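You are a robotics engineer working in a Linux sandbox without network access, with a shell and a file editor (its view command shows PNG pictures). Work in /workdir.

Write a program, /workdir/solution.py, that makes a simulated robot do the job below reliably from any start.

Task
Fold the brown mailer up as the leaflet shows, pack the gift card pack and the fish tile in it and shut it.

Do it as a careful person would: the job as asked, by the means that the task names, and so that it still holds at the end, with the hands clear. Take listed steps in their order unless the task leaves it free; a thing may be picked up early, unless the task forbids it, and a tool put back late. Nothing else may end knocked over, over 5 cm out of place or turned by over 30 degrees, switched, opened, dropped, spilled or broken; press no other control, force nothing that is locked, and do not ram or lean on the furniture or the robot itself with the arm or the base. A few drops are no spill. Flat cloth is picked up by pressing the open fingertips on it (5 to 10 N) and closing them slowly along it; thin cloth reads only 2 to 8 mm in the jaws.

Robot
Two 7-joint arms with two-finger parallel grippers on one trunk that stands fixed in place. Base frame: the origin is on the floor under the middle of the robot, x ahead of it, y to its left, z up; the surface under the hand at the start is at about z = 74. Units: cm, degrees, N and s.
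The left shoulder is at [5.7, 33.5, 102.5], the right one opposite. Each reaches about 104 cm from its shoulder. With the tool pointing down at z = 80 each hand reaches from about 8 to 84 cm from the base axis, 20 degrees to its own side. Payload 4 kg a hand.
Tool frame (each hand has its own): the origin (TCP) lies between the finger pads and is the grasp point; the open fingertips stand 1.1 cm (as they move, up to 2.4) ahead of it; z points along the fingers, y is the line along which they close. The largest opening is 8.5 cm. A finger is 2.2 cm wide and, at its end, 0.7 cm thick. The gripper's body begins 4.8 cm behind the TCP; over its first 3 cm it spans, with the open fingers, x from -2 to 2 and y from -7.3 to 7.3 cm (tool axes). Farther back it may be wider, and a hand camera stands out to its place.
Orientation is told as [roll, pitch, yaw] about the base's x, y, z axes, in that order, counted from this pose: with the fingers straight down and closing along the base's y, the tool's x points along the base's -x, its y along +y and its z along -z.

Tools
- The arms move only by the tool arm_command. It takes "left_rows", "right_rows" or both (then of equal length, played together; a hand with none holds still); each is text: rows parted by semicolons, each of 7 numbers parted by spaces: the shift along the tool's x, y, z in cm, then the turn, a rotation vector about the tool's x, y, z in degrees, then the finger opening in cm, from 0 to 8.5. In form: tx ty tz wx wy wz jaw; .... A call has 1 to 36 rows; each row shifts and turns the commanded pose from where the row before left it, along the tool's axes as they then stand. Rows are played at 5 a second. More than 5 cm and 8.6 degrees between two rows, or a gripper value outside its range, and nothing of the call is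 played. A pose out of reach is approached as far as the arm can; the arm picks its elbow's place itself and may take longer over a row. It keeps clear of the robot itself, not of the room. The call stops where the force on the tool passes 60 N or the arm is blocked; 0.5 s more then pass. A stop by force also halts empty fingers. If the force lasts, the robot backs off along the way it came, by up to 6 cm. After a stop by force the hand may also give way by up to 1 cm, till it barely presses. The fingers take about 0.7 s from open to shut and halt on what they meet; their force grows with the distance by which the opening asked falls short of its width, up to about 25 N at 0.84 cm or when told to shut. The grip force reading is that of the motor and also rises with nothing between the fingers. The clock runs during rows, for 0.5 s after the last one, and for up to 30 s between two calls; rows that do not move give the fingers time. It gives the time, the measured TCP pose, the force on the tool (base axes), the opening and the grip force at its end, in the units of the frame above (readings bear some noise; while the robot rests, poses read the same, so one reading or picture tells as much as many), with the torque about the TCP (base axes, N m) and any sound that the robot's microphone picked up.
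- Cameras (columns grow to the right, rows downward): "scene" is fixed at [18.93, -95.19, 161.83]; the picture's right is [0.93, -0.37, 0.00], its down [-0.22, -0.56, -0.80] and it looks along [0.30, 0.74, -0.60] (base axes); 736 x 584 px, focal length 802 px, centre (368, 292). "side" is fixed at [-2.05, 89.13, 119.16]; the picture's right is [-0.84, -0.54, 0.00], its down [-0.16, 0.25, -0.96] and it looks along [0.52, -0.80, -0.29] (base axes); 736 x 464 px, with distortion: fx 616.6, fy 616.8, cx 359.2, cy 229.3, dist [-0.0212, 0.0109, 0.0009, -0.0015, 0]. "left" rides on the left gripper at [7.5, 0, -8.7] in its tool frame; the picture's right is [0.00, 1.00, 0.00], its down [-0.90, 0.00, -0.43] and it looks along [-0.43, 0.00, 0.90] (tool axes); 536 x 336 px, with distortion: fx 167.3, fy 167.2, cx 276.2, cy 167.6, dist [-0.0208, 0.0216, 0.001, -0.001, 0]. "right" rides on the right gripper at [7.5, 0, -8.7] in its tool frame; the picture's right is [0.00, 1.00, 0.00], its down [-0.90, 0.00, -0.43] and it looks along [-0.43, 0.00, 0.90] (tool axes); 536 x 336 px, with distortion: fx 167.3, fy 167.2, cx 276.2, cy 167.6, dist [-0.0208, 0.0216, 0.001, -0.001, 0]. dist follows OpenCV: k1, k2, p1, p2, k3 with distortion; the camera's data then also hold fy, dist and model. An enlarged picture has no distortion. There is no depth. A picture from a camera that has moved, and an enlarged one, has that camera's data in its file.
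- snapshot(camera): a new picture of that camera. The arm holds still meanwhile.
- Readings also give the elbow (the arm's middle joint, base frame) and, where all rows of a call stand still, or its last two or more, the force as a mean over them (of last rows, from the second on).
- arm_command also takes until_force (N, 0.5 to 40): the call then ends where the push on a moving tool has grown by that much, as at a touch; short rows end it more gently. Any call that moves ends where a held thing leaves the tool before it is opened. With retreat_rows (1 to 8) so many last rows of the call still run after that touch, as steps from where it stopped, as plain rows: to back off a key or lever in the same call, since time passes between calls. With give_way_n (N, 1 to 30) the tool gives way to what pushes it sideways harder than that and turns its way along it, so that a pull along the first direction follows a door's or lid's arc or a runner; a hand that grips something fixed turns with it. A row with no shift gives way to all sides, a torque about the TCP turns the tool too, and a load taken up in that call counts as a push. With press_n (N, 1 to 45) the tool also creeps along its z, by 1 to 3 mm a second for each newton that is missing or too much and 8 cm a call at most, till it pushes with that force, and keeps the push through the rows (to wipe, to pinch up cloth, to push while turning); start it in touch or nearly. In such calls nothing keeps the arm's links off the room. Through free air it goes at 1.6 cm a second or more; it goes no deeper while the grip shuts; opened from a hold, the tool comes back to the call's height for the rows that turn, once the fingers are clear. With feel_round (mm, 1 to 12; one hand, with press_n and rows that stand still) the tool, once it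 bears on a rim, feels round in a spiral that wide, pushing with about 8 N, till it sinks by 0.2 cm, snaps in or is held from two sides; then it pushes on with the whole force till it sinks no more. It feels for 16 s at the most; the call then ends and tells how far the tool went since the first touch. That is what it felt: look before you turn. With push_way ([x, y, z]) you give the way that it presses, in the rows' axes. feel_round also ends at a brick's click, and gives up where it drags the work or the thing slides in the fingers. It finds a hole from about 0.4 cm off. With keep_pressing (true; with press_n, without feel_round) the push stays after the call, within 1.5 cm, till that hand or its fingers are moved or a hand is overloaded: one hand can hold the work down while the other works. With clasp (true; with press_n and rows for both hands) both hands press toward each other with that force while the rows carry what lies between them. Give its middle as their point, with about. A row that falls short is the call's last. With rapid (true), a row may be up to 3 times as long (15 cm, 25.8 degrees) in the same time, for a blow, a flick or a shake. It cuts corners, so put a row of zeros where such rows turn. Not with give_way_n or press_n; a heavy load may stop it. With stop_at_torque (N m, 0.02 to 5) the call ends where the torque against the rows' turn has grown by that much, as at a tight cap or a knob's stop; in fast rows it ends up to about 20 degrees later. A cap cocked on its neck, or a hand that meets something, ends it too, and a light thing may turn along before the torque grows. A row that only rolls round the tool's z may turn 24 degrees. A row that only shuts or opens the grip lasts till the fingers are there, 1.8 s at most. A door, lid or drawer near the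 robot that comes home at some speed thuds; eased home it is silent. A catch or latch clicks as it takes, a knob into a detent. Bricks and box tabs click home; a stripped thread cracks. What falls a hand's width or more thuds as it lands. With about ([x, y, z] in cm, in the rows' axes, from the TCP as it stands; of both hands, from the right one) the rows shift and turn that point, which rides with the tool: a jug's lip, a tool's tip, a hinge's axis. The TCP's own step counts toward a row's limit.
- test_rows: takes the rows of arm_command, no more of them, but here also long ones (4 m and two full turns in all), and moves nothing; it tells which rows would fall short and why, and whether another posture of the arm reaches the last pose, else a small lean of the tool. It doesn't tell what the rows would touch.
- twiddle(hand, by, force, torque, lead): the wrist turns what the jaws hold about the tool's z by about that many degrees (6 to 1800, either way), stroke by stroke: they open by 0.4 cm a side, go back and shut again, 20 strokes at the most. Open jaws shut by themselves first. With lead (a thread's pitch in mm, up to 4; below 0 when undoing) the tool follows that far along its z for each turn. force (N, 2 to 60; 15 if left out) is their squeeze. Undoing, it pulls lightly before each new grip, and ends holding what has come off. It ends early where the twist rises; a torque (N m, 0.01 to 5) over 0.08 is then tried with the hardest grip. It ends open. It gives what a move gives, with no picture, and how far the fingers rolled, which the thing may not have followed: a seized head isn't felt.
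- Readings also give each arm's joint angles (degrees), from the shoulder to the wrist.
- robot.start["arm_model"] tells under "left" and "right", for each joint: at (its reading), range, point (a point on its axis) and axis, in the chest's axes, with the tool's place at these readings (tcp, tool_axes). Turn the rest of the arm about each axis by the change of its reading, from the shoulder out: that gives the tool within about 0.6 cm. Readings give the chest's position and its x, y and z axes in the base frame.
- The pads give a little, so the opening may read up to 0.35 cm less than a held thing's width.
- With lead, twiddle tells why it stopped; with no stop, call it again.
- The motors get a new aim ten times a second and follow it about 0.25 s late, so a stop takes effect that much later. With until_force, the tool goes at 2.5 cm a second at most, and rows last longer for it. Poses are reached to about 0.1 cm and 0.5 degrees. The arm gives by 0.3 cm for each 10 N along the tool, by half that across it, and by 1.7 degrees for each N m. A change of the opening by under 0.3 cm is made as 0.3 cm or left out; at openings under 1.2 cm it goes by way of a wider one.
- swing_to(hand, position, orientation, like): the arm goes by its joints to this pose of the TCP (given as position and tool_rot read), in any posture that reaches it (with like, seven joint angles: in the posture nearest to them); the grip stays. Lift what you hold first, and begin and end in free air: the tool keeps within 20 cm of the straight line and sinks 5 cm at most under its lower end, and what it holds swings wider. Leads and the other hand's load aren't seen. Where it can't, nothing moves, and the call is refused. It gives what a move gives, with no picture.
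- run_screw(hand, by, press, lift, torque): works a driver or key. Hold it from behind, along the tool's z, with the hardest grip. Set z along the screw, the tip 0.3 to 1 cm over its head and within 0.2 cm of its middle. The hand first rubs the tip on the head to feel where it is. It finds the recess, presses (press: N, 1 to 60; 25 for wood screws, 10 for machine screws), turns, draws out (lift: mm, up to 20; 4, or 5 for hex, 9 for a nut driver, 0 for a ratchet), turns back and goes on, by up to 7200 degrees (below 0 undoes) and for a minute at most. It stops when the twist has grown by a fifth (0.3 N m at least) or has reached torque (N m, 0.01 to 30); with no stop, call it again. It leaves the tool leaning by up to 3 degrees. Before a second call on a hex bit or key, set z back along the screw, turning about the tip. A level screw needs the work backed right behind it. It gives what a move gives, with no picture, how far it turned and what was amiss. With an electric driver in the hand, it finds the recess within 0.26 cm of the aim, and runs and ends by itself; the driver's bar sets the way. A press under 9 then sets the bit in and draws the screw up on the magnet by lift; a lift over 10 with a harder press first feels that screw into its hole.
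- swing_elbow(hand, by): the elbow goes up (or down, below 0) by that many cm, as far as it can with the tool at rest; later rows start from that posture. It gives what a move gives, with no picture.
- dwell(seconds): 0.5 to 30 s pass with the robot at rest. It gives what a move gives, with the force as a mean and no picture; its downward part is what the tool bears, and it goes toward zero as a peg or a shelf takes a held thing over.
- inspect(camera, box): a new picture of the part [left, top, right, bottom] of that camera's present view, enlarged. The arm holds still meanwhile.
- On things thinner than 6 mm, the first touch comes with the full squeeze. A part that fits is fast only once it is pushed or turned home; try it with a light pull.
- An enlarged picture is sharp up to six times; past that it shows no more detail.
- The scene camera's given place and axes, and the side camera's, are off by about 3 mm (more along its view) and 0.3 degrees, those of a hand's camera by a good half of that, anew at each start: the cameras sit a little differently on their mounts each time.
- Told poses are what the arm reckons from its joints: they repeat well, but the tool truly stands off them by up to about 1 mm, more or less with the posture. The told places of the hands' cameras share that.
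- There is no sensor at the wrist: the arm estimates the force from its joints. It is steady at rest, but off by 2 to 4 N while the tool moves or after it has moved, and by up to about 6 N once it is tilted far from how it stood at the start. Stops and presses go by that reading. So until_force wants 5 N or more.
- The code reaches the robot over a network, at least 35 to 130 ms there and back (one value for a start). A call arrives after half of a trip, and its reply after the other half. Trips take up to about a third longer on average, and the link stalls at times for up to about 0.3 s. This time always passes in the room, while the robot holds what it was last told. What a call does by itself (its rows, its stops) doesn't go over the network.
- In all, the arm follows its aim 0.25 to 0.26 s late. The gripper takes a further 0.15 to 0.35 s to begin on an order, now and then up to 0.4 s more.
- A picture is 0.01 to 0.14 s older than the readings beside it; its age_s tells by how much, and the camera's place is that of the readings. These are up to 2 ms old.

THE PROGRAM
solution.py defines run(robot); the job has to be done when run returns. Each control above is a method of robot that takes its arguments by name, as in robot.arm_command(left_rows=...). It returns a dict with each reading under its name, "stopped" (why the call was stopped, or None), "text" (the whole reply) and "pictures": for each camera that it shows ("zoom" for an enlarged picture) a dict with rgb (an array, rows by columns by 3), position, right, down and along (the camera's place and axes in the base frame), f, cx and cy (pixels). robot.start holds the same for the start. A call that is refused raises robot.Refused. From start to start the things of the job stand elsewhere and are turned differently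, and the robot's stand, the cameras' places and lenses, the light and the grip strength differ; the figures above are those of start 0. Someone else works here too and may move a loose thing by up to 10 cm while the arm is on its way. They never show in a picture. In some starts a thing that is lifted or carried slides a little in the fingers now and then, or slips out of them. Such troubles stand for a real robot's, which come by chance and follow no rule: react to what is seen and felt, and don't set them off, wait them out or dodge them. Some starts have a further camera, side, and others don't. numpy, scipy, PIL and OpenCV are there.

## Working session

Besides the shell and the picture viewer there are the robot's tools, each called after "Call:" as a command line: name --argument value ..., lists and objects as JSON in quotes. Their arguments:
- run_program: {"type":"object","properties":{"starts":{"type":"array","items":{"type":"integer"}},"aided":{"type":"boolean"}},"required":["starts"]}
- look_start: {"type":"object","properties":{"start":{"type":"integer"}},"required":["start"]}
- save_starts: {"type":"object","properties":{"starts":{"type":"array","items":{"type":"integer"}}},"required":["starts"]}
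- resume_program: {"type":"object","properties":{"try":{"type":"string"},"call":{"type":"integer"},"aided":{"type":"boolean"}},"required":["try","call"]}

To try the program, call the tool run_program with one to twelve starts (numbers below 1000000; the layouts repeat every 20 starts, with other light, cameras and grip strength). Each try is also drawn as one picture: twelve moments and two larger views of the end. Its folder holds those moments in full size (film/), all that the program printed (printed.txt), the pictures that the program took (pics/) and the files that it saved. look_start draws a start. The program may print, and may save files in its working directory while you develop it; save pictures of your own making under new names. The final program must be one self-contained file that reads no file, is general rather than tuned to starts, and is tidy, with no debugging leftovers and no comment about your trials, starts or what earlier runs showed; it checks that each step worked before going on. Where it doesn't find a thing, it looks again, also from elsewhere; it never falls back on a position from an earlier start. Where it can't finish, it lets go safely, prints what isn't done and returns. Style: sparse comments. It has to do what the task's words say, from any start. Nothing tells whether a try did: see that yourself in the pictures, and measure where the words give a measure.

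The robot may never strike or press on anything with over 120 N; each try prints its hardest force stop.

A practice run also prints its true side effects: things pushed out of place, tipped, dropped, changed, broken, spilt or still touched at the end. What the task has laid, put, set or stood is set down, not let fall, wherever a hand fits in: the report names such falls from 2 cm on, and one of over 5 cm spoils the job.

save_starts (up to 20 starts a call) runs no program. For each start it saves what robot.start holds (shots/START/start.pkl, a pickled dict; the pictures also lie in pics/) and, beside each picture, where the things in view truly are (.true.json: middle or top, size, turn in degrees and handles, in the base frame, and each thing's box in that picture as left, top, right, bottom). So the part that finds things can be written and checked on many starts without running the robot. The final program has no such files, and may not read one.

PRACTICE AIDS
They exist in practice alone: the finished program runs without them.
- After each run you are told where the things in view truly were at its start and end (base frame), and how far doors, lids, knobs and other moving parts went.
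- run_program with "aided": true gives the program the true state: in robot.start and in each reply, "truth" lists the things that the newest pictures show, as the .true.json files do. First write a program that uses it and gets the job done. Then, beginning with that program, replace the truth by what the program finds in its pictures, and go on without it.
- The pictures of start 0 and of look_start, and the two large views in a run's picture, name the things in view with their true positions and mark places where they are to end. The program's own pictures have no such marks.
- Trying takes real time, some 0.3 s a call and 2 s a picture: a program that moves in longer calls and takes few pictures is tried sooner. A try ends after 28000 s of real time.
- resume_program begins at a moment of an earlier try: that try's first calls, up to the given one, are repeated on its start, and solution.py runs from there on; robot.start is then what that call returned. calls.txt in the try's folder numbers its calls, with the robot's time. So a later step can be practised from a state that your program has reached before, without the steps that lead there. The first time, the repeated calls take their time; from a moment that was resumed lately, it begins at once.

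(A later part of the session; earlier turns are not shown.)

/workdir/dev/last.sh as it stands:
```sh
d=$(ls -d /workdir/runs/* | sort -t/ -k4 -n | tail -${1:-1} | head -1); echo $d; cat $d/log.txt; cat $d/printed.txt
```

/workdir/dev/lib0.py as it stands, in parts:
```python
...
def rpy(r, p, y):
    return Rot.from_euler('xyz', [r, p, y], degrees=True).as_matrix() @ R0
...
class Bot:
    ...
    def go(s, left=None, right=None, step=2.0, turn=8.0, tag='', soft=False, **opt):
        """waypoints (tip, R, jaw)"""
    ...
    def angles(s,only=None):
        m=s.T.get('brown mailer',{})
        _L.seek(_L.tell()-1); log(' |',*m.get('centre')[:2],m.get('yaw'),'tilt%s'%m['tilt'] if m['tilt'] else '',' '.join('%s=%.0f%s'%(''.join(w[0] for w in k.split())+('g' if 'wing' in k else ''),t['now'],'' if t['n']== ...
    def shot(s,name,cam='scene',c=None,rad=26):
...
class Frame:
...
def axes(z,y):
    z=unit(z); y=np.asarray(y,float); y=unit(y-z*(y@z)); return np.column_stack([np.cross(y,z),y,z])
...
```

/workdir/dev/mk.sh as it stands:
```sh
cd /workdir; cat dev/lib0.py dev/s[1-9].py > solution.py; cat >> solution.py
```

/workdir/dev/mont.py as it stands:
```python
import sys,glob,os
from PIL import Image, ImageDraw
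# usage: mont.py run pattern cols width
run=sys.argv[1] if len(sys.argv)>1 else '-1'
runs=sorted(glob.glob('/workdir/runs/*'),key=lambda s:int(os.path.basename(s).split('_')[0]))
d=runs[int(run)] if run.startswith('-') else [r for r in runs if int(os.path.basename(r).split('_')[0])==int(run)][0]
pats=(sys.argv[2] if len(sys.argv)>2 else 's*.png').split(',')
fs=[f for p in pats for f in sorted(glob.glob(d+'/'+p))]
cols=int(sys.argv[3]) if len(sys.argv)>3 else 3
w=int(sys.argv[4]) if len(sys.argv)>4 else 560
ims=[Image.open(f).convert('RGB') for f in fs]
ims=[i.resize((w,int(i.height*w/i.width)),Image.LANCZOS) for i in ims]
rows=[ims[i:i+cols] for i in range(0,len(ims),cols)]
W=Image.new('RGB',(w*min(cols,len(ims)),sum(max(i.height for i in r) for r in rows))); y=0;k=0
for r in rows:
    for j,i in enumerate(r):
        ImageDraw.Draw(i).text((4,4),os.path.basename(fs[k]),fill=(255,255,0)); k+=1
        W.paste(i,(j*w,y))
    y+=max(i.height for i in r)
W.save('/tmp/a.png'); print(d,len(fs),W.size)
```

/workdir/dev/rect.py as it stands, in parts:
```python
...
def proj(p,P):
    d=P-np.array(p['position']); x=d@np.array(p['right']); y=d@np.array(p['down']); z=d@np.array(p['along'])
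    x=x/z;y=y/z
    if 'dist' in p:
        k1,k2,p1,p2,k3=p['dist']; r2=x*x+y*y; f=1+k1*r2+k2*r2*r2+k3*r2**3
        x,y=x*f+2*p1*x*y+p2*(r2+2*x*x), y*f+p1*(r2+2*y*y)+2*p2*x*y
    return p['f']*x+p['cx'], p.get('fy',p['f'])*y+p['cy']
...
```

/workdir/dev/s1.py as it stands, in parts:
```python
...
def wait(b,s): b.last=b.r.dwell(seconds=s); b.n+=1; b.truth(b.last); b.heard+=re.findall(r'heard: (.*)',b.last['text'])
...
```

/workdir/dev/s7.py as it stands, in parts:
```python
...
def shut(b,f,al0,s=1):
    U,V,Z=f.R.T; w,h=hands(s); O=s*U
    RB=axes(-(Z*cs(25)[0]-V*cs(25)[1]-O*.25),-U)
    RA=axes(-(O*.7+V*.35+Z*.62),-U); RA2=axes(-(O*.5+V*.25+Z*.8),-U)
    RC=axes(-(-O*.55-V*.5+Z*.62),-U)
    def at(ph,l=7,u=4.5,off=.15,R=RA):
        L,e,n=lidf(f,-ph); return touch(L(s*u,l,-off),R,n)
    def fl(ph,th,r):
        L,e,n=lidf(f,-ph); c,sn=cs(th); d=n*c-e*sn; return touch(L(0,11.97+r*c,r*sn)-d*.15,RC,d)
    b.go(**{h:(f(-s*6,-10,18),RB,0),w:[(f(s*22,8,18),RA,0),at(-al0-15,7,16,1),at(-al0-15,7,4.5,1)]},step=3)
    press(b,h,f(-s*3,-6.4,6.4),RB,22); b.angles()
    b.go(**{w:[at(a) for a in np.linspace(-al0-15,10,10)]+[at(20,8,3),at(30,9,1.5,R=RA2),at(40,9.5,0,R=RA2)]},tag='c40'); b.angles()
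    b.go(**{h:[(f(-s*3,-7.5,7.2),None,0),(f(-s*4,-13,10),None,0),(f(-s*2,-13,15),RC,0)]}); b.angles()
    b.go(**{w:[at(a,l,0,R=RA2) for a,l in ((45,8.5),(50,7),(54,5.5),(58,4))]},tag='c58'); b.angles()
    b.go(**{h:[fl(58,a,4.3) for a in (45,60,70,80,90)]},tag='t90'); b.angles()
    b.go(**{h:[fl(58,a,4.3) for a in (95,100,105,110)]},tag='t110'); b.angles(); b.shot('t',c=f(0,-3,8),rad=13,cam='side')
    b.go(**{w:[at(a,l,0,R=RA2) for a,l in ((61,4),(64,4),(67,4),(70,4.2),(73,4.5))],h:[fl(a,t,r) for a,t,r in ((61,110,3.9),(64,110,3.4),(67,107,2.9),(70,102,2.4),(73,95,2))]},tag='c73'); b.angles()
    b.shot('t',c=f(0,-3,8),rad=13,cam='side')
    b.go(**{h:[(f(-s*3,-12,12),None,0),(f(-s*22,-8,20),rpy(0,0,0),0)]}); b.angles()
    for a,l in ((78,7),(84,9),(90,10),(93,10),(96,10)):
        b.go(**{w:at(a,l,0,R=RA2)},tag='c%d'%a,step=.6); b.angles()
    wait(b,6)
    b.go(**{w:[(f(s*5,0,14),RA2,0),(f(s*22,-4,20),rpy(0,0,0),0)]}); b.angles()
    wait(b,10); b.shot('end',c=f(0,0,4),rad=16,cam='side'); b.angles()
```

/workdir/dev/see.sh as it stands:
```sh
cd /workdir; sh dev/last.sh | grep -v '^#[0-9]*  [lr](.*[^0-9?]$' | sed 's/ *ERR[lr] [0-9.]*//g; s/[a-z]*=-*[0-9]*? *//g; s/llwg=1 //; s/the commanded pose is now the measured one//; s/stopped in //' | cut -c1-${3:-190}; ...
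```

```bash
sh /workdir/dev/see.sh 2 600 | sed -E 's/ [lr](be|fe|iw|ow|wt)=[0-9]+//g'
```

```text
/workdir/runs/054_start19
#4  r(40.98 -14.08 93.95) F(-0 2 2)   | 47.0 0.0 -90.0  fw=90 llwg=94 l=-34 rlwg=94 tf=67
#7 press l(40.76 3.08 80.18) F(-1 3 8)  
#8 bear l(40.87 3.10 80.15) F(-2 6 19)   | 47.0 0.0 -90.0  bw=90 fw=91 l=-34 rlwg=94 tf=67
#9 c40 r(47.74 -0.05 88.18) F(2 -1 1)   | 47.1 -0.1 -90.0  bw=91 fw=91 llwg=94 l=38 rlwg=94 tf=67
ABORT short [5.9, 34.0, -66.0, 145.0, 115.5, 46.7, 21.1] [-17.5, 70.8, -84.0, 84.5, 40.9, 65.4, 117.2]
264 633.6 s snapshot
/workdir/runs/054_start19 2 (1200, 476)
```

View /tmp/a.png

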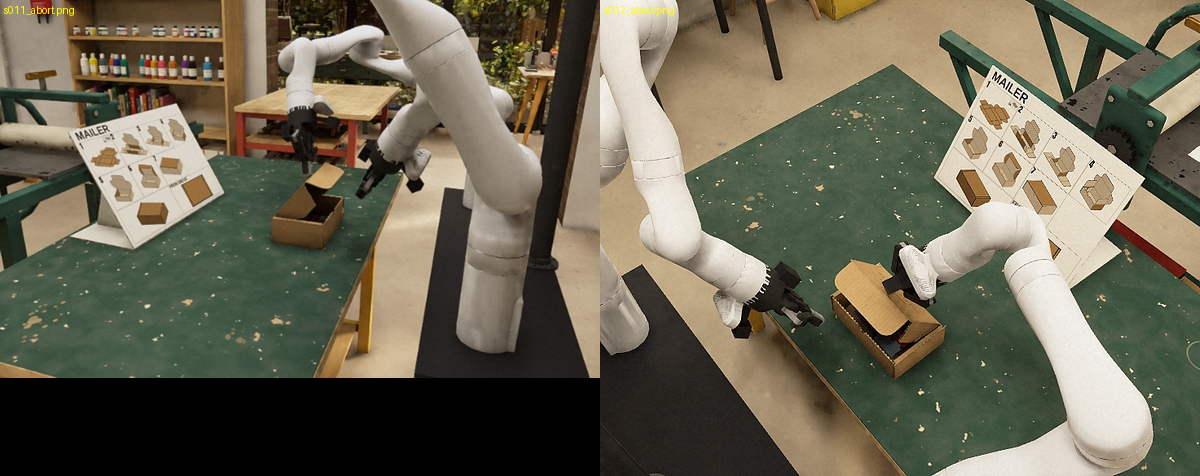

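```bash
cd /workdir; python3 - <<'EOF'
s=open('dev/s7.py').read()
s=s.replace("RC=axes(-(-O*.55-V*.5+Z*.62),-U)","RC=axes(-(-O*.3-V*.36+Z),-U)")
s=s.replace("(f(-s*4,-13,10),None,0),(f(-s*2,-13,15),RC,0)","(f(-s*4,-12,8),RC,0),(f(-s*2,-13,14),RC,0)")
s=s.replace("[(f(-s*3,-12,12),None,0),(f(-s*22,-8,20),rpy(0,0,0),0)]","[(f(-s*1,-9,12),None,0),(f(-s*22,-6,20),rpy(0,0,0),0)]")
open('dev/s7.py','w').write(s)
EOF
sh dev/mk.sh <<'EOF'
def main(b):
    shut(b,Frame(b),34)
EOF
grep -n "" runs/054_start19/calls.txt | tail -13 | cut -c1-100
```

```text
252:252 606.9 s inspect
253:253 612.2 s arm_command
254:254 613.4 s arm_command
255:255 614.7 s arm_command
256:256 619.5 s arm_command
257:257 623.1 s arm_command
258:258 624.6 s arm_command
259:259 626.2 s arm_command
260:260 627.1 s arm_command
261:261 631.1 s arm_command
262:262 633.3 s arm_command
263:263 633.3 s snapshot
264:264 633.6 s snapshot
```

Call:
resume_program --try "054_start19" --call 256 --aided true

```text
start 19: the program ran to its end; ended at 670 s after 23 calls; force stops 0; side effects: none; picture: runs/055_start19/film.png
truly, at the start (base frame, cm): brown mailer middle [42.6, 3.7, 74.1], turned -90.0 degrees; gift card pack middle [72.9, -19.5, 74.8], turned 13.0 degrees; brown mailer inside top [43.0, 3.7, 74.3], turned -90.0 degrees; fish tile middle [68.4, 24.0, 74.8], turned 93.0 degrees; brown mailer right back ear middle [51.7, -8.6, 74.1], turned to 0.0 degrees (shut 90.0, open 0.0); brown mailer right inner wall middle [42.5, -16.0, 74.1], turned to 0.0 degrees (shut 90.0, open 0.0); brown mailer right wall top middle [42.6, -12.6, 74.1], turned to 0.0 degrees (shut 90.0, open 0.0); brown mailer left inner wall middle [42.7, 23.3, 74.1], turned to 0.0 degrees (shut 90.0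, open 0.0); brown mailer left back ear middle [51.8, 15.8, 74.1], turned to 0.0 degrees (shut 90.0, open 0.0); brown mailer left wall top middle [42.7, 19.9, 74.1], turned to 0.0 degrees (shut 90.0, open 0.0); brown mailer right outer wall middle [42.6, -9.2, 74.1], turned to 0.0 degrees (shut 90.0, open 0.0); brown mailer left outer wall middle [42.7, 16.6, 74.1], turned to 0.0 degrees (shut 90.0, open 0.0); brown mailer right lid wing middle [61.0, -7.4, 74.1], turned to 0.0 degrees (shut 90.0, open 0.0); brown mailer left lid wing middle [61.1, 14.5, 74.1], turned to 0.0 degrees (shut 90.0, open 0.0); brown mailer left front ear middle [33.6, 15.9, 74.1], turned to -0.0 degrees (shut 90.0, open 0.0); brown mailer back wall middle [51.9, 3.6, 74.1], turned to -0.0 degrees (shut 90.0, open 0.0)
truly, at the end (base frame, cm): brown mailer middle [42.7, -1.0, 74.1], turned -95.0 degrees; gift card pack middle [42.6, -4.7, 75.1], turned 86.0 degrees; brown mailer inside top [43.1, -1.1, 74.3], turned -95.0 degrees; fish tile middle [43.3, 3.0, 75.1], turned 85.0 degrees; brown mailer right lid wing middle [41.7, -9.5, 81.9], turned to 94.3 degrees (shut 90.0, open 0.0); brown mailer right wall top middle [41.9, -10.5, 80.3], turned to 79.1 degrees (shut 90.0, open 0.0); brown mailer left lid wing middle [43.1, 7.5, 81.9], turned to 94.2 degrees (shut 90.0, open 0.0); brown mailer left wall top middle [43.5, 8.4, 80.3], turned to 83.1 degrees (shut 90.0, open 0.0); brown mailer right outer wall middle [41.9, -10.9, 77.2], turned to 89.7 degrees (shut 90.0, open 0.0); brown mailer right inner wall middle [42.0, -10.1, 77.4], turned to 100.1 degrees (shut 90.0, open 0.0); brown mailer left outer wall middle [43.5, 8.8, 77.2], turned to 89.6 degrees (shut 90.0, open 0.0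); brown mailer left inner wall middle [43.5, 8.1, 77.3], turned to 96.2 degrees (shut 90.0, open 0.0); brown mailer lid middle [43.8, -1.1, 83.7], turned to 53.5 degrees (shut 90.0, open 0.0); brown mailer tuck flap middle [36.4, -0.5, 86.3], turned to 53.6 degrees (shut 90.0, open 0.0); brown mailer back wall middle [48.8, -1.5, 77.2], turned to 91.2 degrees (shut 90.0, open 0.0); brown mailer front wall middle [36.6, -0.5, 77.2], turned to 91.1 degrees (shut 90.0, open 0.0)
truly, parts that move: brown mailer right back ear turns from 90 (shut) to 0 (open) degrees: 0 at the start, 0 to 0 on the way, 0 at the end; brown mailer right inner wall turns from 90 (shut) to 0 (open) degrees: 0 at the start, 0 to 100.1 on the way, 100.1 at the end; brown mailer right wall top turns from 90 (shut) to 0 (open) degrees: 0 at the start, 0 to 79.2 on the way, 79.1 at the end; brown mailer left inner wall turns from 90 (shut) to 0 (open) degrees: 0 at the start, 0 to 96.2 on the way, 96.2 at the end; brown mailer left back ear turns from 90 (shut) to 0 (open) degrees: 0 at the start, 0 to 0 on the way, 0 at the end; brown mailer left wall top turns from 90 (shut) to 0 (open) degrees: 0 at the start, 0 to 83.1 on the way, 83.1 at the end; brown mailer right outer wall turns from 90 (shut) to 0 (open) degrees: 0 at the start, 0 to 89.7 on the way, 89.7 at the end; brown mailer left outer wall turns from 90 (shut) to 0 (open) degrees: 0 at the start, 0 to 89.6 on the way, 89.6 at the end
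```

```bash
sh /workdir/dev/see.sh 2 600 | sed -E 's/ [lr](be|fe|iw|ow|wt)=[0-9]+//g'
```

```text
/workdir/runs/055_start19
#3 press l(40.66 3.06 80.15) F(-0 2 4)  
#4 bear l(40.77 3.04 80.11) F(-0 6 18)   | 47.0 0.0 -90.0  bw=90 fw=91 llwg=94 l=-34 rlwg=94 tf=67
#5 c40 r(47.76 0.00 88.15) F(3 -1 2)   | 47.0 -0.1 -90.0  bw=91 fw=91 llwg=94 l=38 rlwg=94 tf=67
#6  l(33.94 2.08 87.99) F(1 1 -1)   | 46.9 -0.1 -90.0  bw=91 fw=91 llwg=94 l=37 rlwg=94 tf=67
#7 c58 r(50.11 0.11 83.04) F(-0 0 6)   | 46.9 -0.1 -90.0  bw=91 fw=91 llwg=94 l=53 rlwg=94 tf=66
#8 t90 l(39.88 0.01 83.36) F(-0 1 1)   | 46.9 -0.1 -90.0  bw=91 fw=91 llwg=94 l=56 rlwg=94 tf=92
#9 t110 l(40.96 0.05 82.55) F(-1 1 1)   | 47.5 -0.1 -91.0  bw=91 fw=91 llwg=94 l=58 rlwg=94 tf=103
#12 c73 l(40.13 -0.02 81.89) F(-1 0 -1) r(49.22 0.02 82.14) F(5 1 5)   | 47.4 -0.1 -91.0  bw=91 fw=91 llwg=94 l=68 rlwg=94 tf=90
#14  l(41.10 21.98 94.00) F(1 -0 -1)   | 47.2 -0.1 -91.0  bw=91 fw=91 llwg=94 l=70 rlwg=94 tf=67
#15 c78 r(46.46 0.08 82.30) F(2 1 2)   | 44.7 -0.1 -92.0  bw=91 fw=91 llwg=94 l=68 rlwg=94 tf=67
#16 c84 r(44.42 0.04 81.93) F(3 1 4)   | 43.0 -0.1 -94.0  bw=91 fw=91 llwg=94 l=72 rlwg=94 tf=66
#17 c90 r(43.21 0.09 81.14) F(2 0 6)   | 42.2 0.0 -95.0  bw=91 fw=91 llwg=94 l=84 rlwg=94 tf=66
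#18 c93 r(43.22 0.12 81.00) F(1 -2 12)   | 42.2 0.0 -95.0  bw=91 fw=91 llwg=94 l=85 rlwg=94 tf=60
#19 c96 r(43.19 0.09 80.93) F(-2 -3 21)   | 42.2 0.0 -95.0  bw=91 fw=91 llwg=94 l=86 rlwg=94 tf=54
#21  r(42.96 -21.99 94.00) F(-0 2 2)   | 42.7 -1.0 -95.0  bw=91 fw=91 llwg=94 l=54 rlwg=94 tf=54 | 42.7 -1.0 -95.0  bw=91 fw=91 llwg=94 low=
279 670.4 s inspect
/workdir/runs/055_start19 3 (1200, 750)
```

View /tmp/a.png

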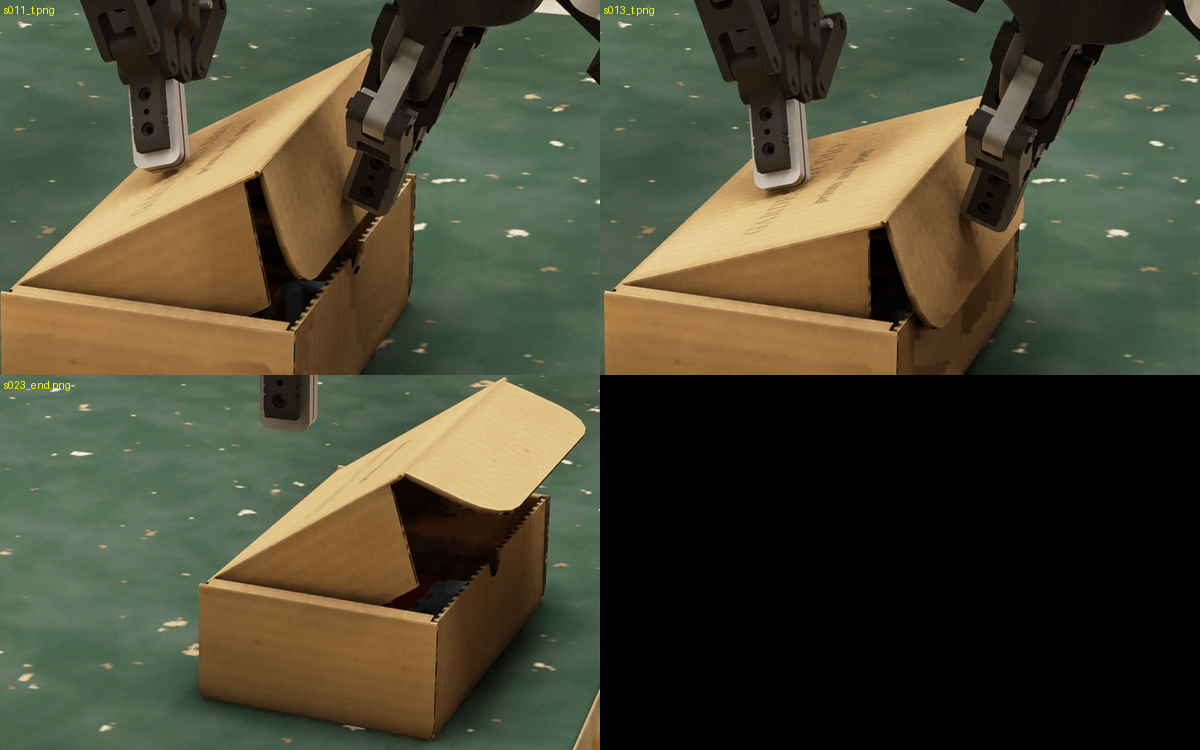

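```bash
cd /workdir; python3 - <<'EOF'
s=open('dev/s7.py').read()
i=s.index("    b.go(**{w:[at(a,l,0,R=RA2) for a,l in ((45,8.5)")
s=s[:i]+'''    b.go(**{w:[at(a,l,0,R=RA2) for a,l in ((45,8.5),(50,7),(54,5.5),(57,5))]},tag='c58'); b.angles()
    b.go(**{h:[fl(55,a,4.3) for a in (45,60,70,80,90)]},tag='t90'); b.angles()
    b.go(**{h:[fl(56,a,4.3) for a in (95,100,105,110,115,120,124)]},tag='t124'); b.angles(); b.shot('t',c=f(0,-3,8),rad=13,cam='side')
    for a,r in ((61,4.3),(65,4.1),(69,3.6),(73,2.9)):
        b.go(**{w:[at(a+1,5,0,R=RA2)],h:[fl(a,124-(a-57)*.5,r)]},tag='c%d'%a); b.angles()
    b.shot('t',c=f(0,-3,8),rad=13,cam='side')
    b.go(**{h:[(f(-s*1,-9,9),None,0),(f(-s*22,-6,20),rpy(0,0,0),0)]}); b.angles()
    for a,l in ((78,5),(84,5.5),(88,6),(90,8),(92,10),(94,10)):
        b.go(**{w:at(a,l,0,R=RA2)},tag='c%d'%a,step=.6); b.angles()
    wait(b,6); b.angles()
    b.go(**{w:[(f(s*2,-3,14),RA2,0),(f(s*22,-4,20),rpy(0,0,0),0)]}); b.angles()
    wait(b,10); b.shot('end',c=f(0,0,4),rad=16,cam='side'); b.angles()
'''
open('dev/s7.py','w').write(s)
EOF
sh dev/mk.sh <<'EOF'
def main(b):
    shut(b,Frame(b),34)
EOF
```

```text
(no output)
```

Call:
resume_program --try "054_start19" --call 256 --aided true

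```text
start 19: the program ran to its end; ended at 673 s after 27 calls; force stops 0; side effects: none; picture: runs/056_start19/film.png
truly, at the start (base frame, cm): brown mailer middle [42.6, 3.7, 74.1], turned -90.0 degrees; gift card pack middle [72.9, -19.5, 74.8], turned 13.0 degrees; brown mailer inside top [43.0, 3.7, 74.3], turned -90.0 degrees; fish tile middle [68.4, 24.0, 74.8], turned 93.0 degrees; brown mailer right back ear middle [51.7, -8.6, 74.1], turned to 0.0 degrees (shut 90.0, open 0.0); brown mailer right inner wall middle [42.5, -16.0, 74.1], turned to 0.0 degrees (shut 90.0, open 0.0); brown mailer right wall top middle [42.6, -12.6, 74.1], turned to 0.0 degrees (shut 90.0, open 0.0); brown mailer left inner wall middle [42.7, 23.3, 74.1], turned to 0.0 degrees (shut 90.0, open 0.0); brown mailer left back ear middle [51.8, 15.8, 74.1], turned to 0.0 degrees (shut 90.0, open 0.0); brown mailer left wall top middle [42.7, 19.9, 74.1], turned to 0.0 degrees (shut 90.0, open 0.0); brown mailer right outer wall middle [42.6, -9.2, 74.1], turned to 0.0 degrees (shut 90.0, open 0.0); brown mailer left outer wall middle [42.7, 16.6, 74.1], turned to 0.0 degrees (shut 90.0, open 0.0); brown mailer right lid wing middle [61.0, -7.4, 74.1], turned to 0.0 degrees (shut 90.0, open 0.0); brown mailer left lid wing middle [61.1, 14.5, 74.1], turned to 0.0 degrees (shut 90.0, open 0.0); brown mailer left front ear middle [33.6, 15.9, 74.1], turned to -0.0 degrees (shut 90.0, open 0.0); brown mailer back wall middle [51.9, 3.6, 74.1], turned to -0.0 degrees (shut 90.0, open 0.0)
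truly, at the end (base frame, cm): brown mailer middle [47.3, -0.2, 74.1], turned -92.0 degrees; gift card pack middle [47.3, -3.8, 75.1], turned 89.0 degrees; brown mailer inside top [47.7, -0.2, 74.3], turned -92.0 degrees; fish tile middle [47.5, 3.7, 75.1], turned 88.0 degrees; brown mailer right wall top middle [47.0, -9.7, 80.3], turned to 79.1 degrees (shut 90.0, open 0.0); brown mailer left wall top middle [47.7, 9.4, 80.3], turned to 83.1 degrees (shut 90.0, open 0.0); brown mailer right outer wall middle [47.0, -10.0, 77.2], turned to 89.6 degrees (shut 90.0, open 0.0); brown mailer right inner wall middle [47.0, -9.3, 77.4], turned to 100.1 degrees (shut 90.0, open 0.0); brown mailer left front ear middle [44.2, 9.5, 77.1], turned to 89.5 degrees (shut 90.0, open 0.0); brown mailer right lid wing middle [47.0, -8.7, 77.8], turned to 94.3 degrees (shut 90.0, open 0.0); brown mailer left outer wall middle [47.7, 9.7, 77.2], turned to 89.6 degrees (shut 90.0, open 0.0); brown mailer left lid wing middle [47.7, 8.4, 77.8], turned to 94.2 degrees (shut 90.0, open 0.0); brown mailer left inner wall middle [47.7, 9.0, 77.3], turned to 96.2 degrees (shut 90.0, open 0.0); brown mailer lid middle [47.4, -0.2, 80.0], turned to 91.0 degrees (shut 90.0, open 0.0); brown mailer front wall middle [41.2, 0.1, 77.2], turned to 89.2 degrees (shut 90.0, open 0.0); brown mailer tuck flap middle [41.5, 0.1, 77.1], turned to 88.6 degrees (shut 90.0, open 0.0)
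truly, parts that move: brown mailer right back ear turns from 90 (shut) to 0 (open) degrees: 0 at the start, 0 to 0 on the way, 0 at the end; brown mailer right inner wall turns from 90 (shut) to 0 (open) degrees: 0 at the start, 0 to 100.1 on the way, 100.1 at the end; brown mailer right wall top turns from 90 (shut) to 0 (open) degrees: 0 at the start, 0 to 79.2 on the way, 79.1 at the end; brown mailer left inner wall turns from 90 (shut) to 0 (open) degrees: 0 at the start, 0 to 96.2 on the way, 96.2 at the end; brown mailer left back ear turns from 90 (shut) to 0 (open) degrees: 0 at the start, 0 to 0 on the way, 0 at the end; brown mailer left wall top turns from 90 (shut) to 0 (open) degrees: 0 at the start, 0 to 83.1 on the way, 83.1 at the end; brown mailer right outer wall turns from 90 (shut) to 0 (open) degrees: 0 at the start, 0 to 89.7 on the way, 89.6 at the end; brown mailer left outer wall turns from 90 (shut) to 0 (open) degrees: 0 at the start, 0 to 89.6 on the way, 89.6 at the end
```

```bash
sh /workdir/dev/see.sh 2 600 | sed -E 's/ [lr](be|fe|iw|ow|wt)=[0-9]+//g'
```

```text
/workdir/runs/056_start19
#3 press l(40.71 3.05 80.20) F(1 2 4)  
#4 bear l(40.74 3.01 80.11) F(-1 4 19)   | 47.0 0.0 -90.0  bw=90 fw=91 llwg=94 l=-34 rlwg=94 tf=67
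#5 c40 r(47.75 0.05 88.10) F(3 -1 1)   | 47.0 -0.1 -90.0  bw=91 fw=91 llwg=94 l=38 rlwg=94 tf=67
#6  l(33.96 2.07 87.98) F(1 1 -1)   | 47.0 -0.1 -90.0  bw=91 fw=91 llwg=94 l=37 rlwg=94 tf=67
#7 c58 r(49.30 0.08 83.67) F(-0 0 6)   | 46.9 -0.1 -90.0  bw=91 fw=91 llwg=94 l=53 rlwg=94 tf=66
#8 t90 l(40.08 -0.02 84.07) F(-0 1 1)   | 46.9 -0.1 -90.0  bw=91 fw=91 llwg=94 l=54 rlwg=94 tf=90
#9 t124 l(41.93 -0.03 82.61) F(-2 1 -0)   | 48.0 -0.2 -92.0  bw=91 fw=91 llwg=94 l=58 rlwg=94 tf=111
#12 c61 l(41.60 -0.01 81.65) F(-1 1 0) r(49.04 0.07 83.16) F(1 1 3)   | 48.0 -0.1 -92.0  bw=91 fw=91 llwg=94 l=63 rlwg=94 tf=108
#13 c65 l(41.36 0.03 81.05) F(-1 -1 0) r(48.85 0.07 82.81) F(2 1 4)   | 48.0 -0.1 -92.0  bw=91 fw=91 llwg=94 l=66 rlwg=94 tf=105
#14 c69 l(41.22 0.03 80.75) F(1 1 -0) r(48.74 0.07 82.58) F(3 1 6)   | 48.0 -0.1 -92.0  bw=91 fw=90 llwg=94 l=68 rlwg=94 tf=104
#15 c73 l(41.00 0.06 80.65) F(1 1 -1) r(48.54 0.05 82.16) F(2 1 7)   | 48.0 -0.2 -92.0  bw=91 fw=90 llwg=94 l=73 rlwg=94 tf=102
#17  l(41.14 21.96 94.00) F(1 0 -1)   | 48.0 -0.2 -92.0  bw=91 fw=90 llwg=94 l=73 rlwg=94 tf=102
#18 c78 r(48.46 0.03 81.94) F(1 -1 7)   | 48.0 -0.2 -92.0  bw=91 fw=90 llwg=94 l=75 rlwg=94 tf=101
#19 c84 r(47.77 0.10 81.53) F(2 1 5)   | 47.7 -0.1 -92.0  bw=91 fw=90 llwg=94 l=81 rlwg=94 tf=97
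#20 c88 r(47.20 0.06 81.22) F(3 0 4)   | 47.5 -0.2 -92.0  bw=91 fw=89 llwg=94 l=85 rlwg=94 tf=94
#21 c90 r(45.09 0.02 80.96) F(1 1 3)   | 47.3 -0.2 -92.0  bw=91 fw=89 llwg=94 l=88 rlwg=94 tf=91
#22 c92 r(43.08 0.02 80.64) F(1 -0 2)   | 47.3 -0.2 -92.0  bw=91 fw=89 llwg=94 l=90 rlwg=94 tf=89
#23 c94 r(43.13 0.05 80.49) F(-1 -1 6)   | 47.3 -0.2 -92.0  bw=91 fw=89 llwg=94 l=91 rlwg=94 tf=89 | 47.3 -0.2 -92.0  bw=91 fw=89 llwg=94 lo
#25  r(42.95 -21.95 93.97) F(0 2 0)   | 47.3 -0.2 -92.0  bw=91 fw=89 llwg=94 l=91 rlwg=94 tf=89 | 47.3 -0.2 -92.0  fw=89 llwg=94 low=
283 672.8 s inspect
/workdir/runs/056_start19 3 (1200, 750)
```

View /tmp/a.png

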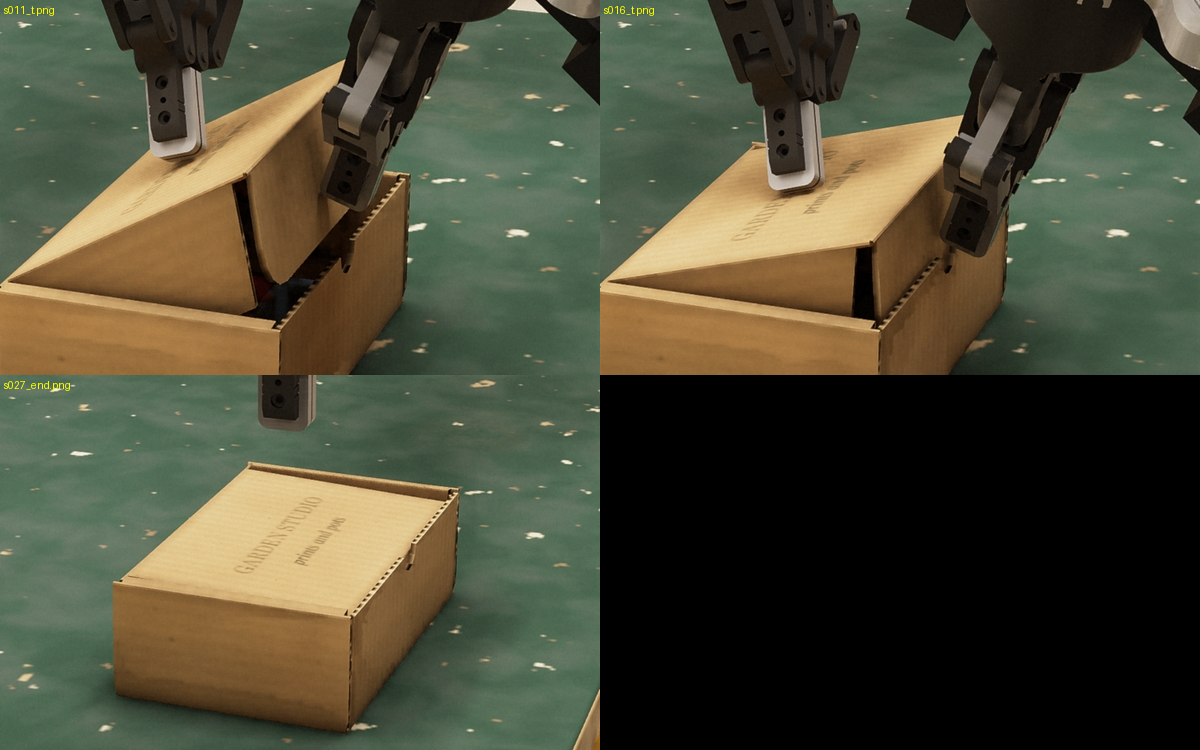

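```bash
cd /workdir; cat dev/rect.py dev/geom.py dev/mont.py; ls shots shots/3 shots/3/pics; python3 - <<'EOF'
import json,glob
t=json.load(open(glob.glob('/workdir/shots/3/pics/*scene*.true.json')[0]))
t=t if isinstance(t,list) else t.get('things',t)
for x in t[:6]: print(x)
print([x['name'] for x in t])
EOF
```

```text
import json,pickle,cv2,sys
import numpy as np
from PIL import Image
def proj(p,P):
    d=P-np.array(p['position']); x=d@np.array(p['right']); y=d@np.array(p['down']); z=d@np.array(p['along'])
    x=x/z;y=y/z
    if 'dist' in p:
        k1,k2,p1,p2,k3=p['dist']; r2=x*x+y*y; f=1+k1*r2+k2*r2*r2+k3*r2**3
        x,y=x*f+2*p1*x*y+p2*(r2+2*x*x), y*f+p1*(r2+2*y*y)+2*p2*x*y
    return p['f']*x+p['cx'], p.get('fy',p['f'])*y+p['cy']
if __name__=='__main__':
    p=json.load(open('runs/002_start6/pics/006_zoom.json')); rgb=np.array(Image.open('runs/002_start6/pics/006_zoom.png').convert('RGB'))
    c=np.array([40.7,1.7]); a=np.radians(-104)
    s=30
    U,V=np.meshgrid(np.arange(-25*s,25*s)/s,np.arange(32*s,-15*s,-1)/s)
    P=np.stack([c[0]+U*np.cos(a)-V*np.sin(a),c[1]+U*np.sin(a)+V*np.cos(a),U*0+74.3],-1)
    x,y=proj(p,P)
    im=cv2.remap(rgb,x.astype('f4')-.5,y.astype('f4')-.5,cv2.INTER_CUBIC)
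    for u in range(-25,26,5):
        cv2.line(im,((u+25)*s,0),((u+25)*s,47*s),(0,255,255),1); cv2.putText(im,str(u),((u+25)*s+2,15),0,.5,(255,255,255))
    for v in range(-15,32,5):
        cv2.line(im,(0,(32-v)*s),(50*s,(32-v)*s),(0,255,255),1); cv2.putText(im,str(v),(2,(32-v)*s),0,.5,(255,255,255))
    Image.fromarray(im).save('/tmp/a.png')
import json,pickle,collections
import numpy as np
acc=collections.defaultdict(lambda: collections.defaultdict(list))
for i in range(20):
    T={}
    for n in ['scene','right','left','side']:
        d=json.load(open(f'shots/{i}/pics/000_{n}.true.json'))
        for t in d['things']: T[t['name']]=t
    m=T['brown mailer']; a=np.radians(m['yaw']); R=np.array([[np.cos(a),-np.sin(a),0],[np.sin(a),np.cos(a),0],[0,0,1]]); c=np.array(m['centre'])
    if 'mailer leaflet' in T: print(i,T['mailer leaflet'])
    for k,t in T.items():
        if not k.startswith('brown'): continue
        for f in ['centre','pivot','top']:
            if f in t: acc[k][f].append(R.T@(np.array(t[f])-c))
        if 'handles' in t: acc[k]['h'].append(R.T@(np.array(t['handles'][0])-c))
        if 'axis' in t: acc[k]['axis'].append(R.T@np.array(t['axis']))
for k in sorted(acc): print(k,{f:(np.round(np.mean(v,0),2).tolist(),len(v)) for f,v in acc[k].items()})
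import sys,glob,os
from PIL import Image, ImageDraw
# usage: mont.py run pattern cols width
run=sys.argv[1] if len(sys.argv)>1 else '-1'
runs=sorted(glob.glob('/workdir/runs/*'),key=lambda s:int(os.path.basename(s).split('_')[0]))
d=runs[int(run)] if run.startswith('-') else [r for r in runs if int(os.path.basename(r).split('_')[0])==int(run)][0]
pats=(sys.argv[2] if len(sys.argv)>2 else 's*.png').split(',')
fs=[f for p in pats for f in sorted(glob.glob(d+'/'+p))]
cols=int(sys.argv[3]) if len(sys.argv)>3 else 3
w=int(sys.argv[4]) if len(sys.argv)>4 else 560
ims=[Image.open(f).convert('RGB') for f in fs]
ims=[i.resize((w,int(i.height*w/i.width)),Image.LANCZOS) for i in ims]
rows=[ims[i:i+cols] for i in range(0,len(ims),cols)]
W=Image.new('RGB',(w*min(cols,len(ims)),sum(max(i.height for i in r) for r in rows))); y=0;k=0
for r in rows:
    for j,i in enumerate(r):
        ImageDraw.Draw(i).text((4,4),os.path.basename(fs[k]),fill=(255,255,0)); k+=1
        W.paste(i,(j*w,y))
    y+=max(i.height for i in r)
W.save('/tmp/a.png'); print(d,len(fs),W.size)
shots:
0
1
10
11
12
13
14
15
16
17
18
19
2
3
4
5
6
7
8
9

shots/3:
pics
start.pkl

shots/3/pics:
000_left.json
000_left.png
000_left.true.json
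000_right.json
000_right.png
000_right.true.json
000_scene.json
000_scene.png
000_scene.true.json
000_side.json
000_side.png
000_side.true.json
{'name': 'brown mailer', 'centre': [52.7, 0.1, 74.1], 'size': [19.6, 12.3, 0.3], 'yaw': 172.0, 'tilt': 0, 'foot_top_z': [74.0, 74.3], 'box': [206, 226, 361, 321]}
{'name': 'gift card pack', 'centre': [55.5, -40.8, 74.8], 'size': [5.5, 8.8, 1.6], 'yaw': 65.0, 'tilt': 0, 'foot_top_z': [74.0, 75.6], 'box': [409, 473, 493, 529]}
{'name': 'brown mailer inside', 'top': [52.6, -0.3, 74.3], 'size': [15.2, 9.6], 'yaw': 172.0}
{'name': 'fish tile', 'centre': [62.9, 19.8, 74.8], 'size': [5.4, 6.8, 1.6], 'yaw': 98.0, 'tilt': 0, 'foot_top_z': [74.0, 75.6]}
{'name': 'brown mailer front wall', 'centre': [54.0, 9.2, 74.1], 'moves': 'turns', 'axis': [0.99, -0.14, 0.0], 'pivot': [53.6, 6.2, 74.1], 'now': 0.0, 'shut_open': [90.0, 0.0], 'box': [200, 205, 309, 255]}
{'name': 'brown mailer right front ear', 'centre': [41.9, 10.8, 74.1], 'handles': [[39.6, 10.8, 74.1]], 'moves': 'turns', 'axis': [0.14, 0.99, 0.0], 'pivot': [44.6, 10.7, 74.1], 'now': -0.0, 'shut_open': [90.0, 0.0], 'box': [164, 227, 208, 264]}
['brown mailer', 'gift card pack', 'brown mailer inside', 'fish tile', 'brown mailer front wall', 'brown mailer right front ear', 'brown mailer lid', 'brown mailer tuck flap', 'brown mailer left front ear', 'brown mailer left lid wing', 'brown mailer right lid wing', 'brown mailer back wall', 'brown mailer right outer wall', 'brown mailer right wall top', 'brown mailer left outer wall', 'brown mailer left back ear']
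```

Call:
save_starts --starts '[100,101,102,103,104,105,106,107,108,109,110,111,112,113,114,115,116,117,118,119]'

```text
shots/100: start.pkl, pics/000_scene.true.json, pics/000_right.true.json, pics/000_left.true.json, pics/000_side.true.json
shots/101: start.pkl, pics/000_scene.true.json, pics/000_right.true.json, pics/000_left.true.json, pics/000_side.true.json
shots/102: start.pkl, pics/000_scene.true.json, pics/000_right.true.json, pics/000_left.true.json, pics/000_side.true.json
shots/103: start.pkl, pics/000_scene.true.json, pics/000_right.true.json, pics/000_left.true.json, pics/000_side.true.json
shots/104: start.pkl, pics/000_scene.true.json, pics/000_right.true.json, pics/000_left.true.json, pics/000_side.true.json
shots/105: start.pkl, pics/000_scene.true.json, pics/000_right.true.json, pics/000_left.true.json, pics/000_side.true.json
shots/106: start.pkl, pics/000_scene.true.json, pics/000_right.true.json, pics/000_left.true.json, pics/000_side.true.json
shots/107: start.pkl, pics/000_scene.true.json, pics/000_right.true.json, pics/000_left.true.json, pics/000_side.true.json
shots/108: start.pkl, pics/000_scene.true.json, pics/000_right.true.json, pics/000_left.true.json, pics/000_side.true.json
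shots/109: start.pkl, pics/000_scene.true.json, pics/000_right.true.json, pics/000_left.true.json, pics/000_side.true.json
shots/110: start.pkl, pics/000_scene.true.json, pics/000_right.true.json, pics/000_left.true.json, pics/000_side.true.json
shots/111: start.pkl, pics/000_scene.true.json, pics/000_right.true.json, pics/000_left.true.json, pics/000_side.true.json
shots/112: start.pkl, pics/000_scene.true.json, pics/000_right.true.json, pics/000_left.true.json, pics/000_side.true.json
shots/113: start.pkl, pics/000_scene.true.json, pics/000_right.true.json, pics/000_left.true.json, pics/000_side.true.json
shots/114: start.pkl, pics/000_scene.true.json, pics/000_right.true.json, pics/000_left.true.json, pics/000_side.true.json
shots/115: start.pkl, pics/000_scene.true.json, pics/000_right.true.json, pics/000_left.true.json, pics/000_side.true.json
shots/116: start.pkl, pics/000_scene.true.json, pics/000_right.true.json, pics/000_left.true.json, pics/000_side.true.json
shots/117: start.pkl, pics/000_scene.true.json, pics/000_right.true.json, pics/000_left.true.json, pics/000_side.true.json
shots/118: start.pkl, pics/000_scene.true.json, pics/000_right.true.json, pics/000_left.true.json, pics/000_side.true.json
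shots/119: start.pkl, pics/000_scene.true.json, pics/000_right.true.json, pics/000_left.true.json, pics/000_side.true.json
```

```bash
cd /workdir; cat > dev/top.py <<'EOF'
import json,pickle,sys,cv2,numpy as np
sys.path.insert(0,'dev')
from rect import proj
from PIL import Image
ims=[]
for i in map(int,sys.argv[1:]):
    st=pickle.load(open(f'shots/{i}/start.pkl','rb')); p=st['pictures']['scene']
    s=2; Y,X=np.meshgrid(np.arange(70*s,-70*s,-1)/s,np.arange(100*s,10*s,-1)/s)
    x,y=proj(p,np.stack([X,Y,X*0+74],-1))
    im=cv2.remap(p['rgb'],x.astype('f4'),y.astype('f4'),cv2.INTER_LINEAR)
    for xx in (20,30,70,80): cv2.line(im,(0,(100-xx)*s),(12,(100-xx)*s),(255,255,0),1)
    cv2.putText(im,str(i),(20,15),0,.5,(255,0,0),2); ims.append(im)
    T={}
    for n in st['pictures']:
        for t in json.load(open(f'shots/{i}/pics/000_{n}.true.json'))['things']: T[t['name']]=t
    m=T['brown mailer']; print(i,m['centre'],m['yaw'],m['size'],m['foot_top_z'],list(st['pictures']),[ (T[k]['centre'][:2],T[k]['size']) for k in ('gift card pack','fish tile') if k in T])
Image.fromarray(np.vstack([np.hstack(ims[k:k+5]) for k in range(0,len(ims),5)])).save('/tmp/a.png')
EOF
python3 dev/top.py $(seq 100 119)
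```

```text
100 [49.1, -5.5, 74.1] -32.0 [19.6, 12.3, 0.3] [74.0, 74.3] ['scene', 'right', 'left', 'side'] [([70.9, -26.1], [5.5, 8.8, 1.6]), ([73.5, 25.4], [5.4, 6.8, 1.6])]
101 [53.7, 7.3, 74.1] 152.0 [19.6, 12.3, 0.3] [74.0, 74.3] ['scene', 'right', 'left', 'side'] [([38.4, -29.2], [5.5, 8.8, 1.6]), ([49.3, 32.7], [5.4, 6.8, 1.6])]
102 [37.7, 1.1, 74.1] -72.0 [19.6, 12.3, 0.3] [74.0, 74.3] ['scene', 'right', 'left', 'side'] [([70.9, -24.1], [5.5, 8.8, 1.6]), ([42.5, 22.7], [5.4, 6.8, 1.6])]
103 [52.7, 0.1, 74.1] 172.0 [19.6, 12.3, 0.3] [74.0, 74.3] ['scene', 'right', 'left', 'side'] [([55.5, -40.8], [5.5, 8.8, 1.6]), ([62.9, 19.8], [5.4, 6.8, 1.6])]
104 [44.4, -2.8, 74.1] -97.0 [19.6, 12.3, 0.3] [74.0, 74.3] ['scene', 'right', 'left', 'side'] [([49.1, -37.1], [5.5, 8.8, 1.6]), ([60.7, 35.2], [5.4, 6.8, 1.6])]
105 [37.6, 3.8, 74.1] -100.0 [19.6, 12.3, 0.3] [74.0, 74.3] ['scene', 'right', 'left', 'side'] [([51.9, -24.8], [5.5, 8.8, 1.6]), ([63.5, 27.3], [5.4, 6.8, 1.6])]
106 [40.7, 1.7, 74.1] -104.0 [19.6, 12.3, 0.3] [74.0, 74.3] ['scene', 'right', 'left', 'side'] [([60.1, -26.6], [5.5, 8.8, 1.6]), ([55.5, 25.0], [5.4, 6.8, 1.6])]
107 [52.4, -10.1, 74.1] 101.0 [19.6, 12.3, 0.3] [74.0, 74.3] ['scene', 'right', 'left', 'side'] [([40.8, -36.0], [5.5, 8.8, 1.6]), ([54.2, 22.6], [5.4, 6.8, 1.6])]
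108 [40.6, 5.8, 74.1] 155.0 [19.6, 12.3, 0.3] [74.0, 74.3] ['scene', 'right', 'left', 'side'] [([49.1, -32.9], [5.5, 8.8, 1.6]), ([60.3, 27.8], [5.4, 6.8, 1.6])]
109 [42.8, 16.9, 74.1] -94.0 [19.6, 12.3, 0.3] [74.0, 74.3] ['scene', 'right', 'left', 'side'] [([66.1, -18.3], [5.5, 8.8, 1.6]), ([57.7, 33.7], [5.4, 6.8, 1.6])]
110 [39.4, 12.2, 74.1] -115.0 [19.6, 12.3, 0.3] [74.0, 74.3] ['scene', 'right', 'left', 'side'] [([56.5, -20.9], [5.5, 8.8, 1.6]), ([54.5, 42.7], [5.4, 6.8, 1.6])]
111 [36.0, -2.2, 74.1] -109.0 [19.6, 12.3, 0.3] [74.0, 74.3] ['scene', 'right', 'left', 'side'] [([44.1, -30.3], [5.5, 8.8, 1.6]), ([65.8, 26.0], [5.4, 6.8, 1.6])]
112 [44.9, -4.3, 74.1] -74.0 [19.6, 12.3, 0.3] [74.0, 74.3] ['scene', 'right', 'left', 'side'] [([63.5, -24.1], [5.5, 8.8, 1.6]), ([56.1, 34.3], [5.4, 6.8, 1.6])]
113 [40.0, 10.9, 74.1] -76.0 [19.6, 12.3, 0.3] [74.0, 74.3] ['scene', 'right', 'left', 'side'] [([63.9, -4.4], [5.5, 8.8, 1.6]), ([49.1, 33.0], [5.4, 6.8, 1.6])]
114 [46.7, 20.1, 74.1] -123.0 [19.6, 12.3, 0.3] [74.0, 74.3] ['scene', 'right', 'left', 'side'] [([62.3, -13.2], [5.5, 8.8, 1.6]), ([56.5, 46.3], [5.4, 6.8, 1.6])]
115 [32.7, 4.7, 74.1] -118.0 [19.6, 12.3, 0.3] [74.0, 74.3] ['scene', 'right', 'left', 'side'] [([61.1, -25.3], [5.5, 8.8, 1.6]), ([53.5, 29.4], [5.4, 6.8, 1.6])]
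116 [46.9, -1.2, 74.1] -82.0 [19.6, 12.3, 0.3] [74.0, 74.3] ['scene', 'right', 'left', 'side'] [([61.4, -31.4], [5.5, 8.8, 1.6]), ([58.8, 24.5], [5.4, 6.8, 1.6])]
117 [39.3, -6.1, 74.1] -71.0 [19.6, 12.3, 0.3] [74.0, 74.3] ['scene', 'right', 'left', 'side'] [([58.8, -28.5], [5.5, 8.8, 1.6]), ([60.6, 26.3], [5.4, 6.8, 1.6])]
118 [56.5, -11.7, 74.1] 2.0 [19.6, 12.3, 0.3] [74.0, 74.3] ['scene', 'right', 'left', 'side'] [([60.4, -35.2], [5.5, 8.8, 1.6]), ([69.3, 25.2], [5.4, 6.8, 1.6])]
119 [42.6, 3.7, 74.1] -90.0 [19.6, 12.3, 0.3] [74.0, 74.3] ['scene', 'right', 'left', 'side'] [([72.9, -19.5], [5.5, 8.8, 1.6]), ([68.4, 24.0], [5.4, 6.8, 1.6])]
```

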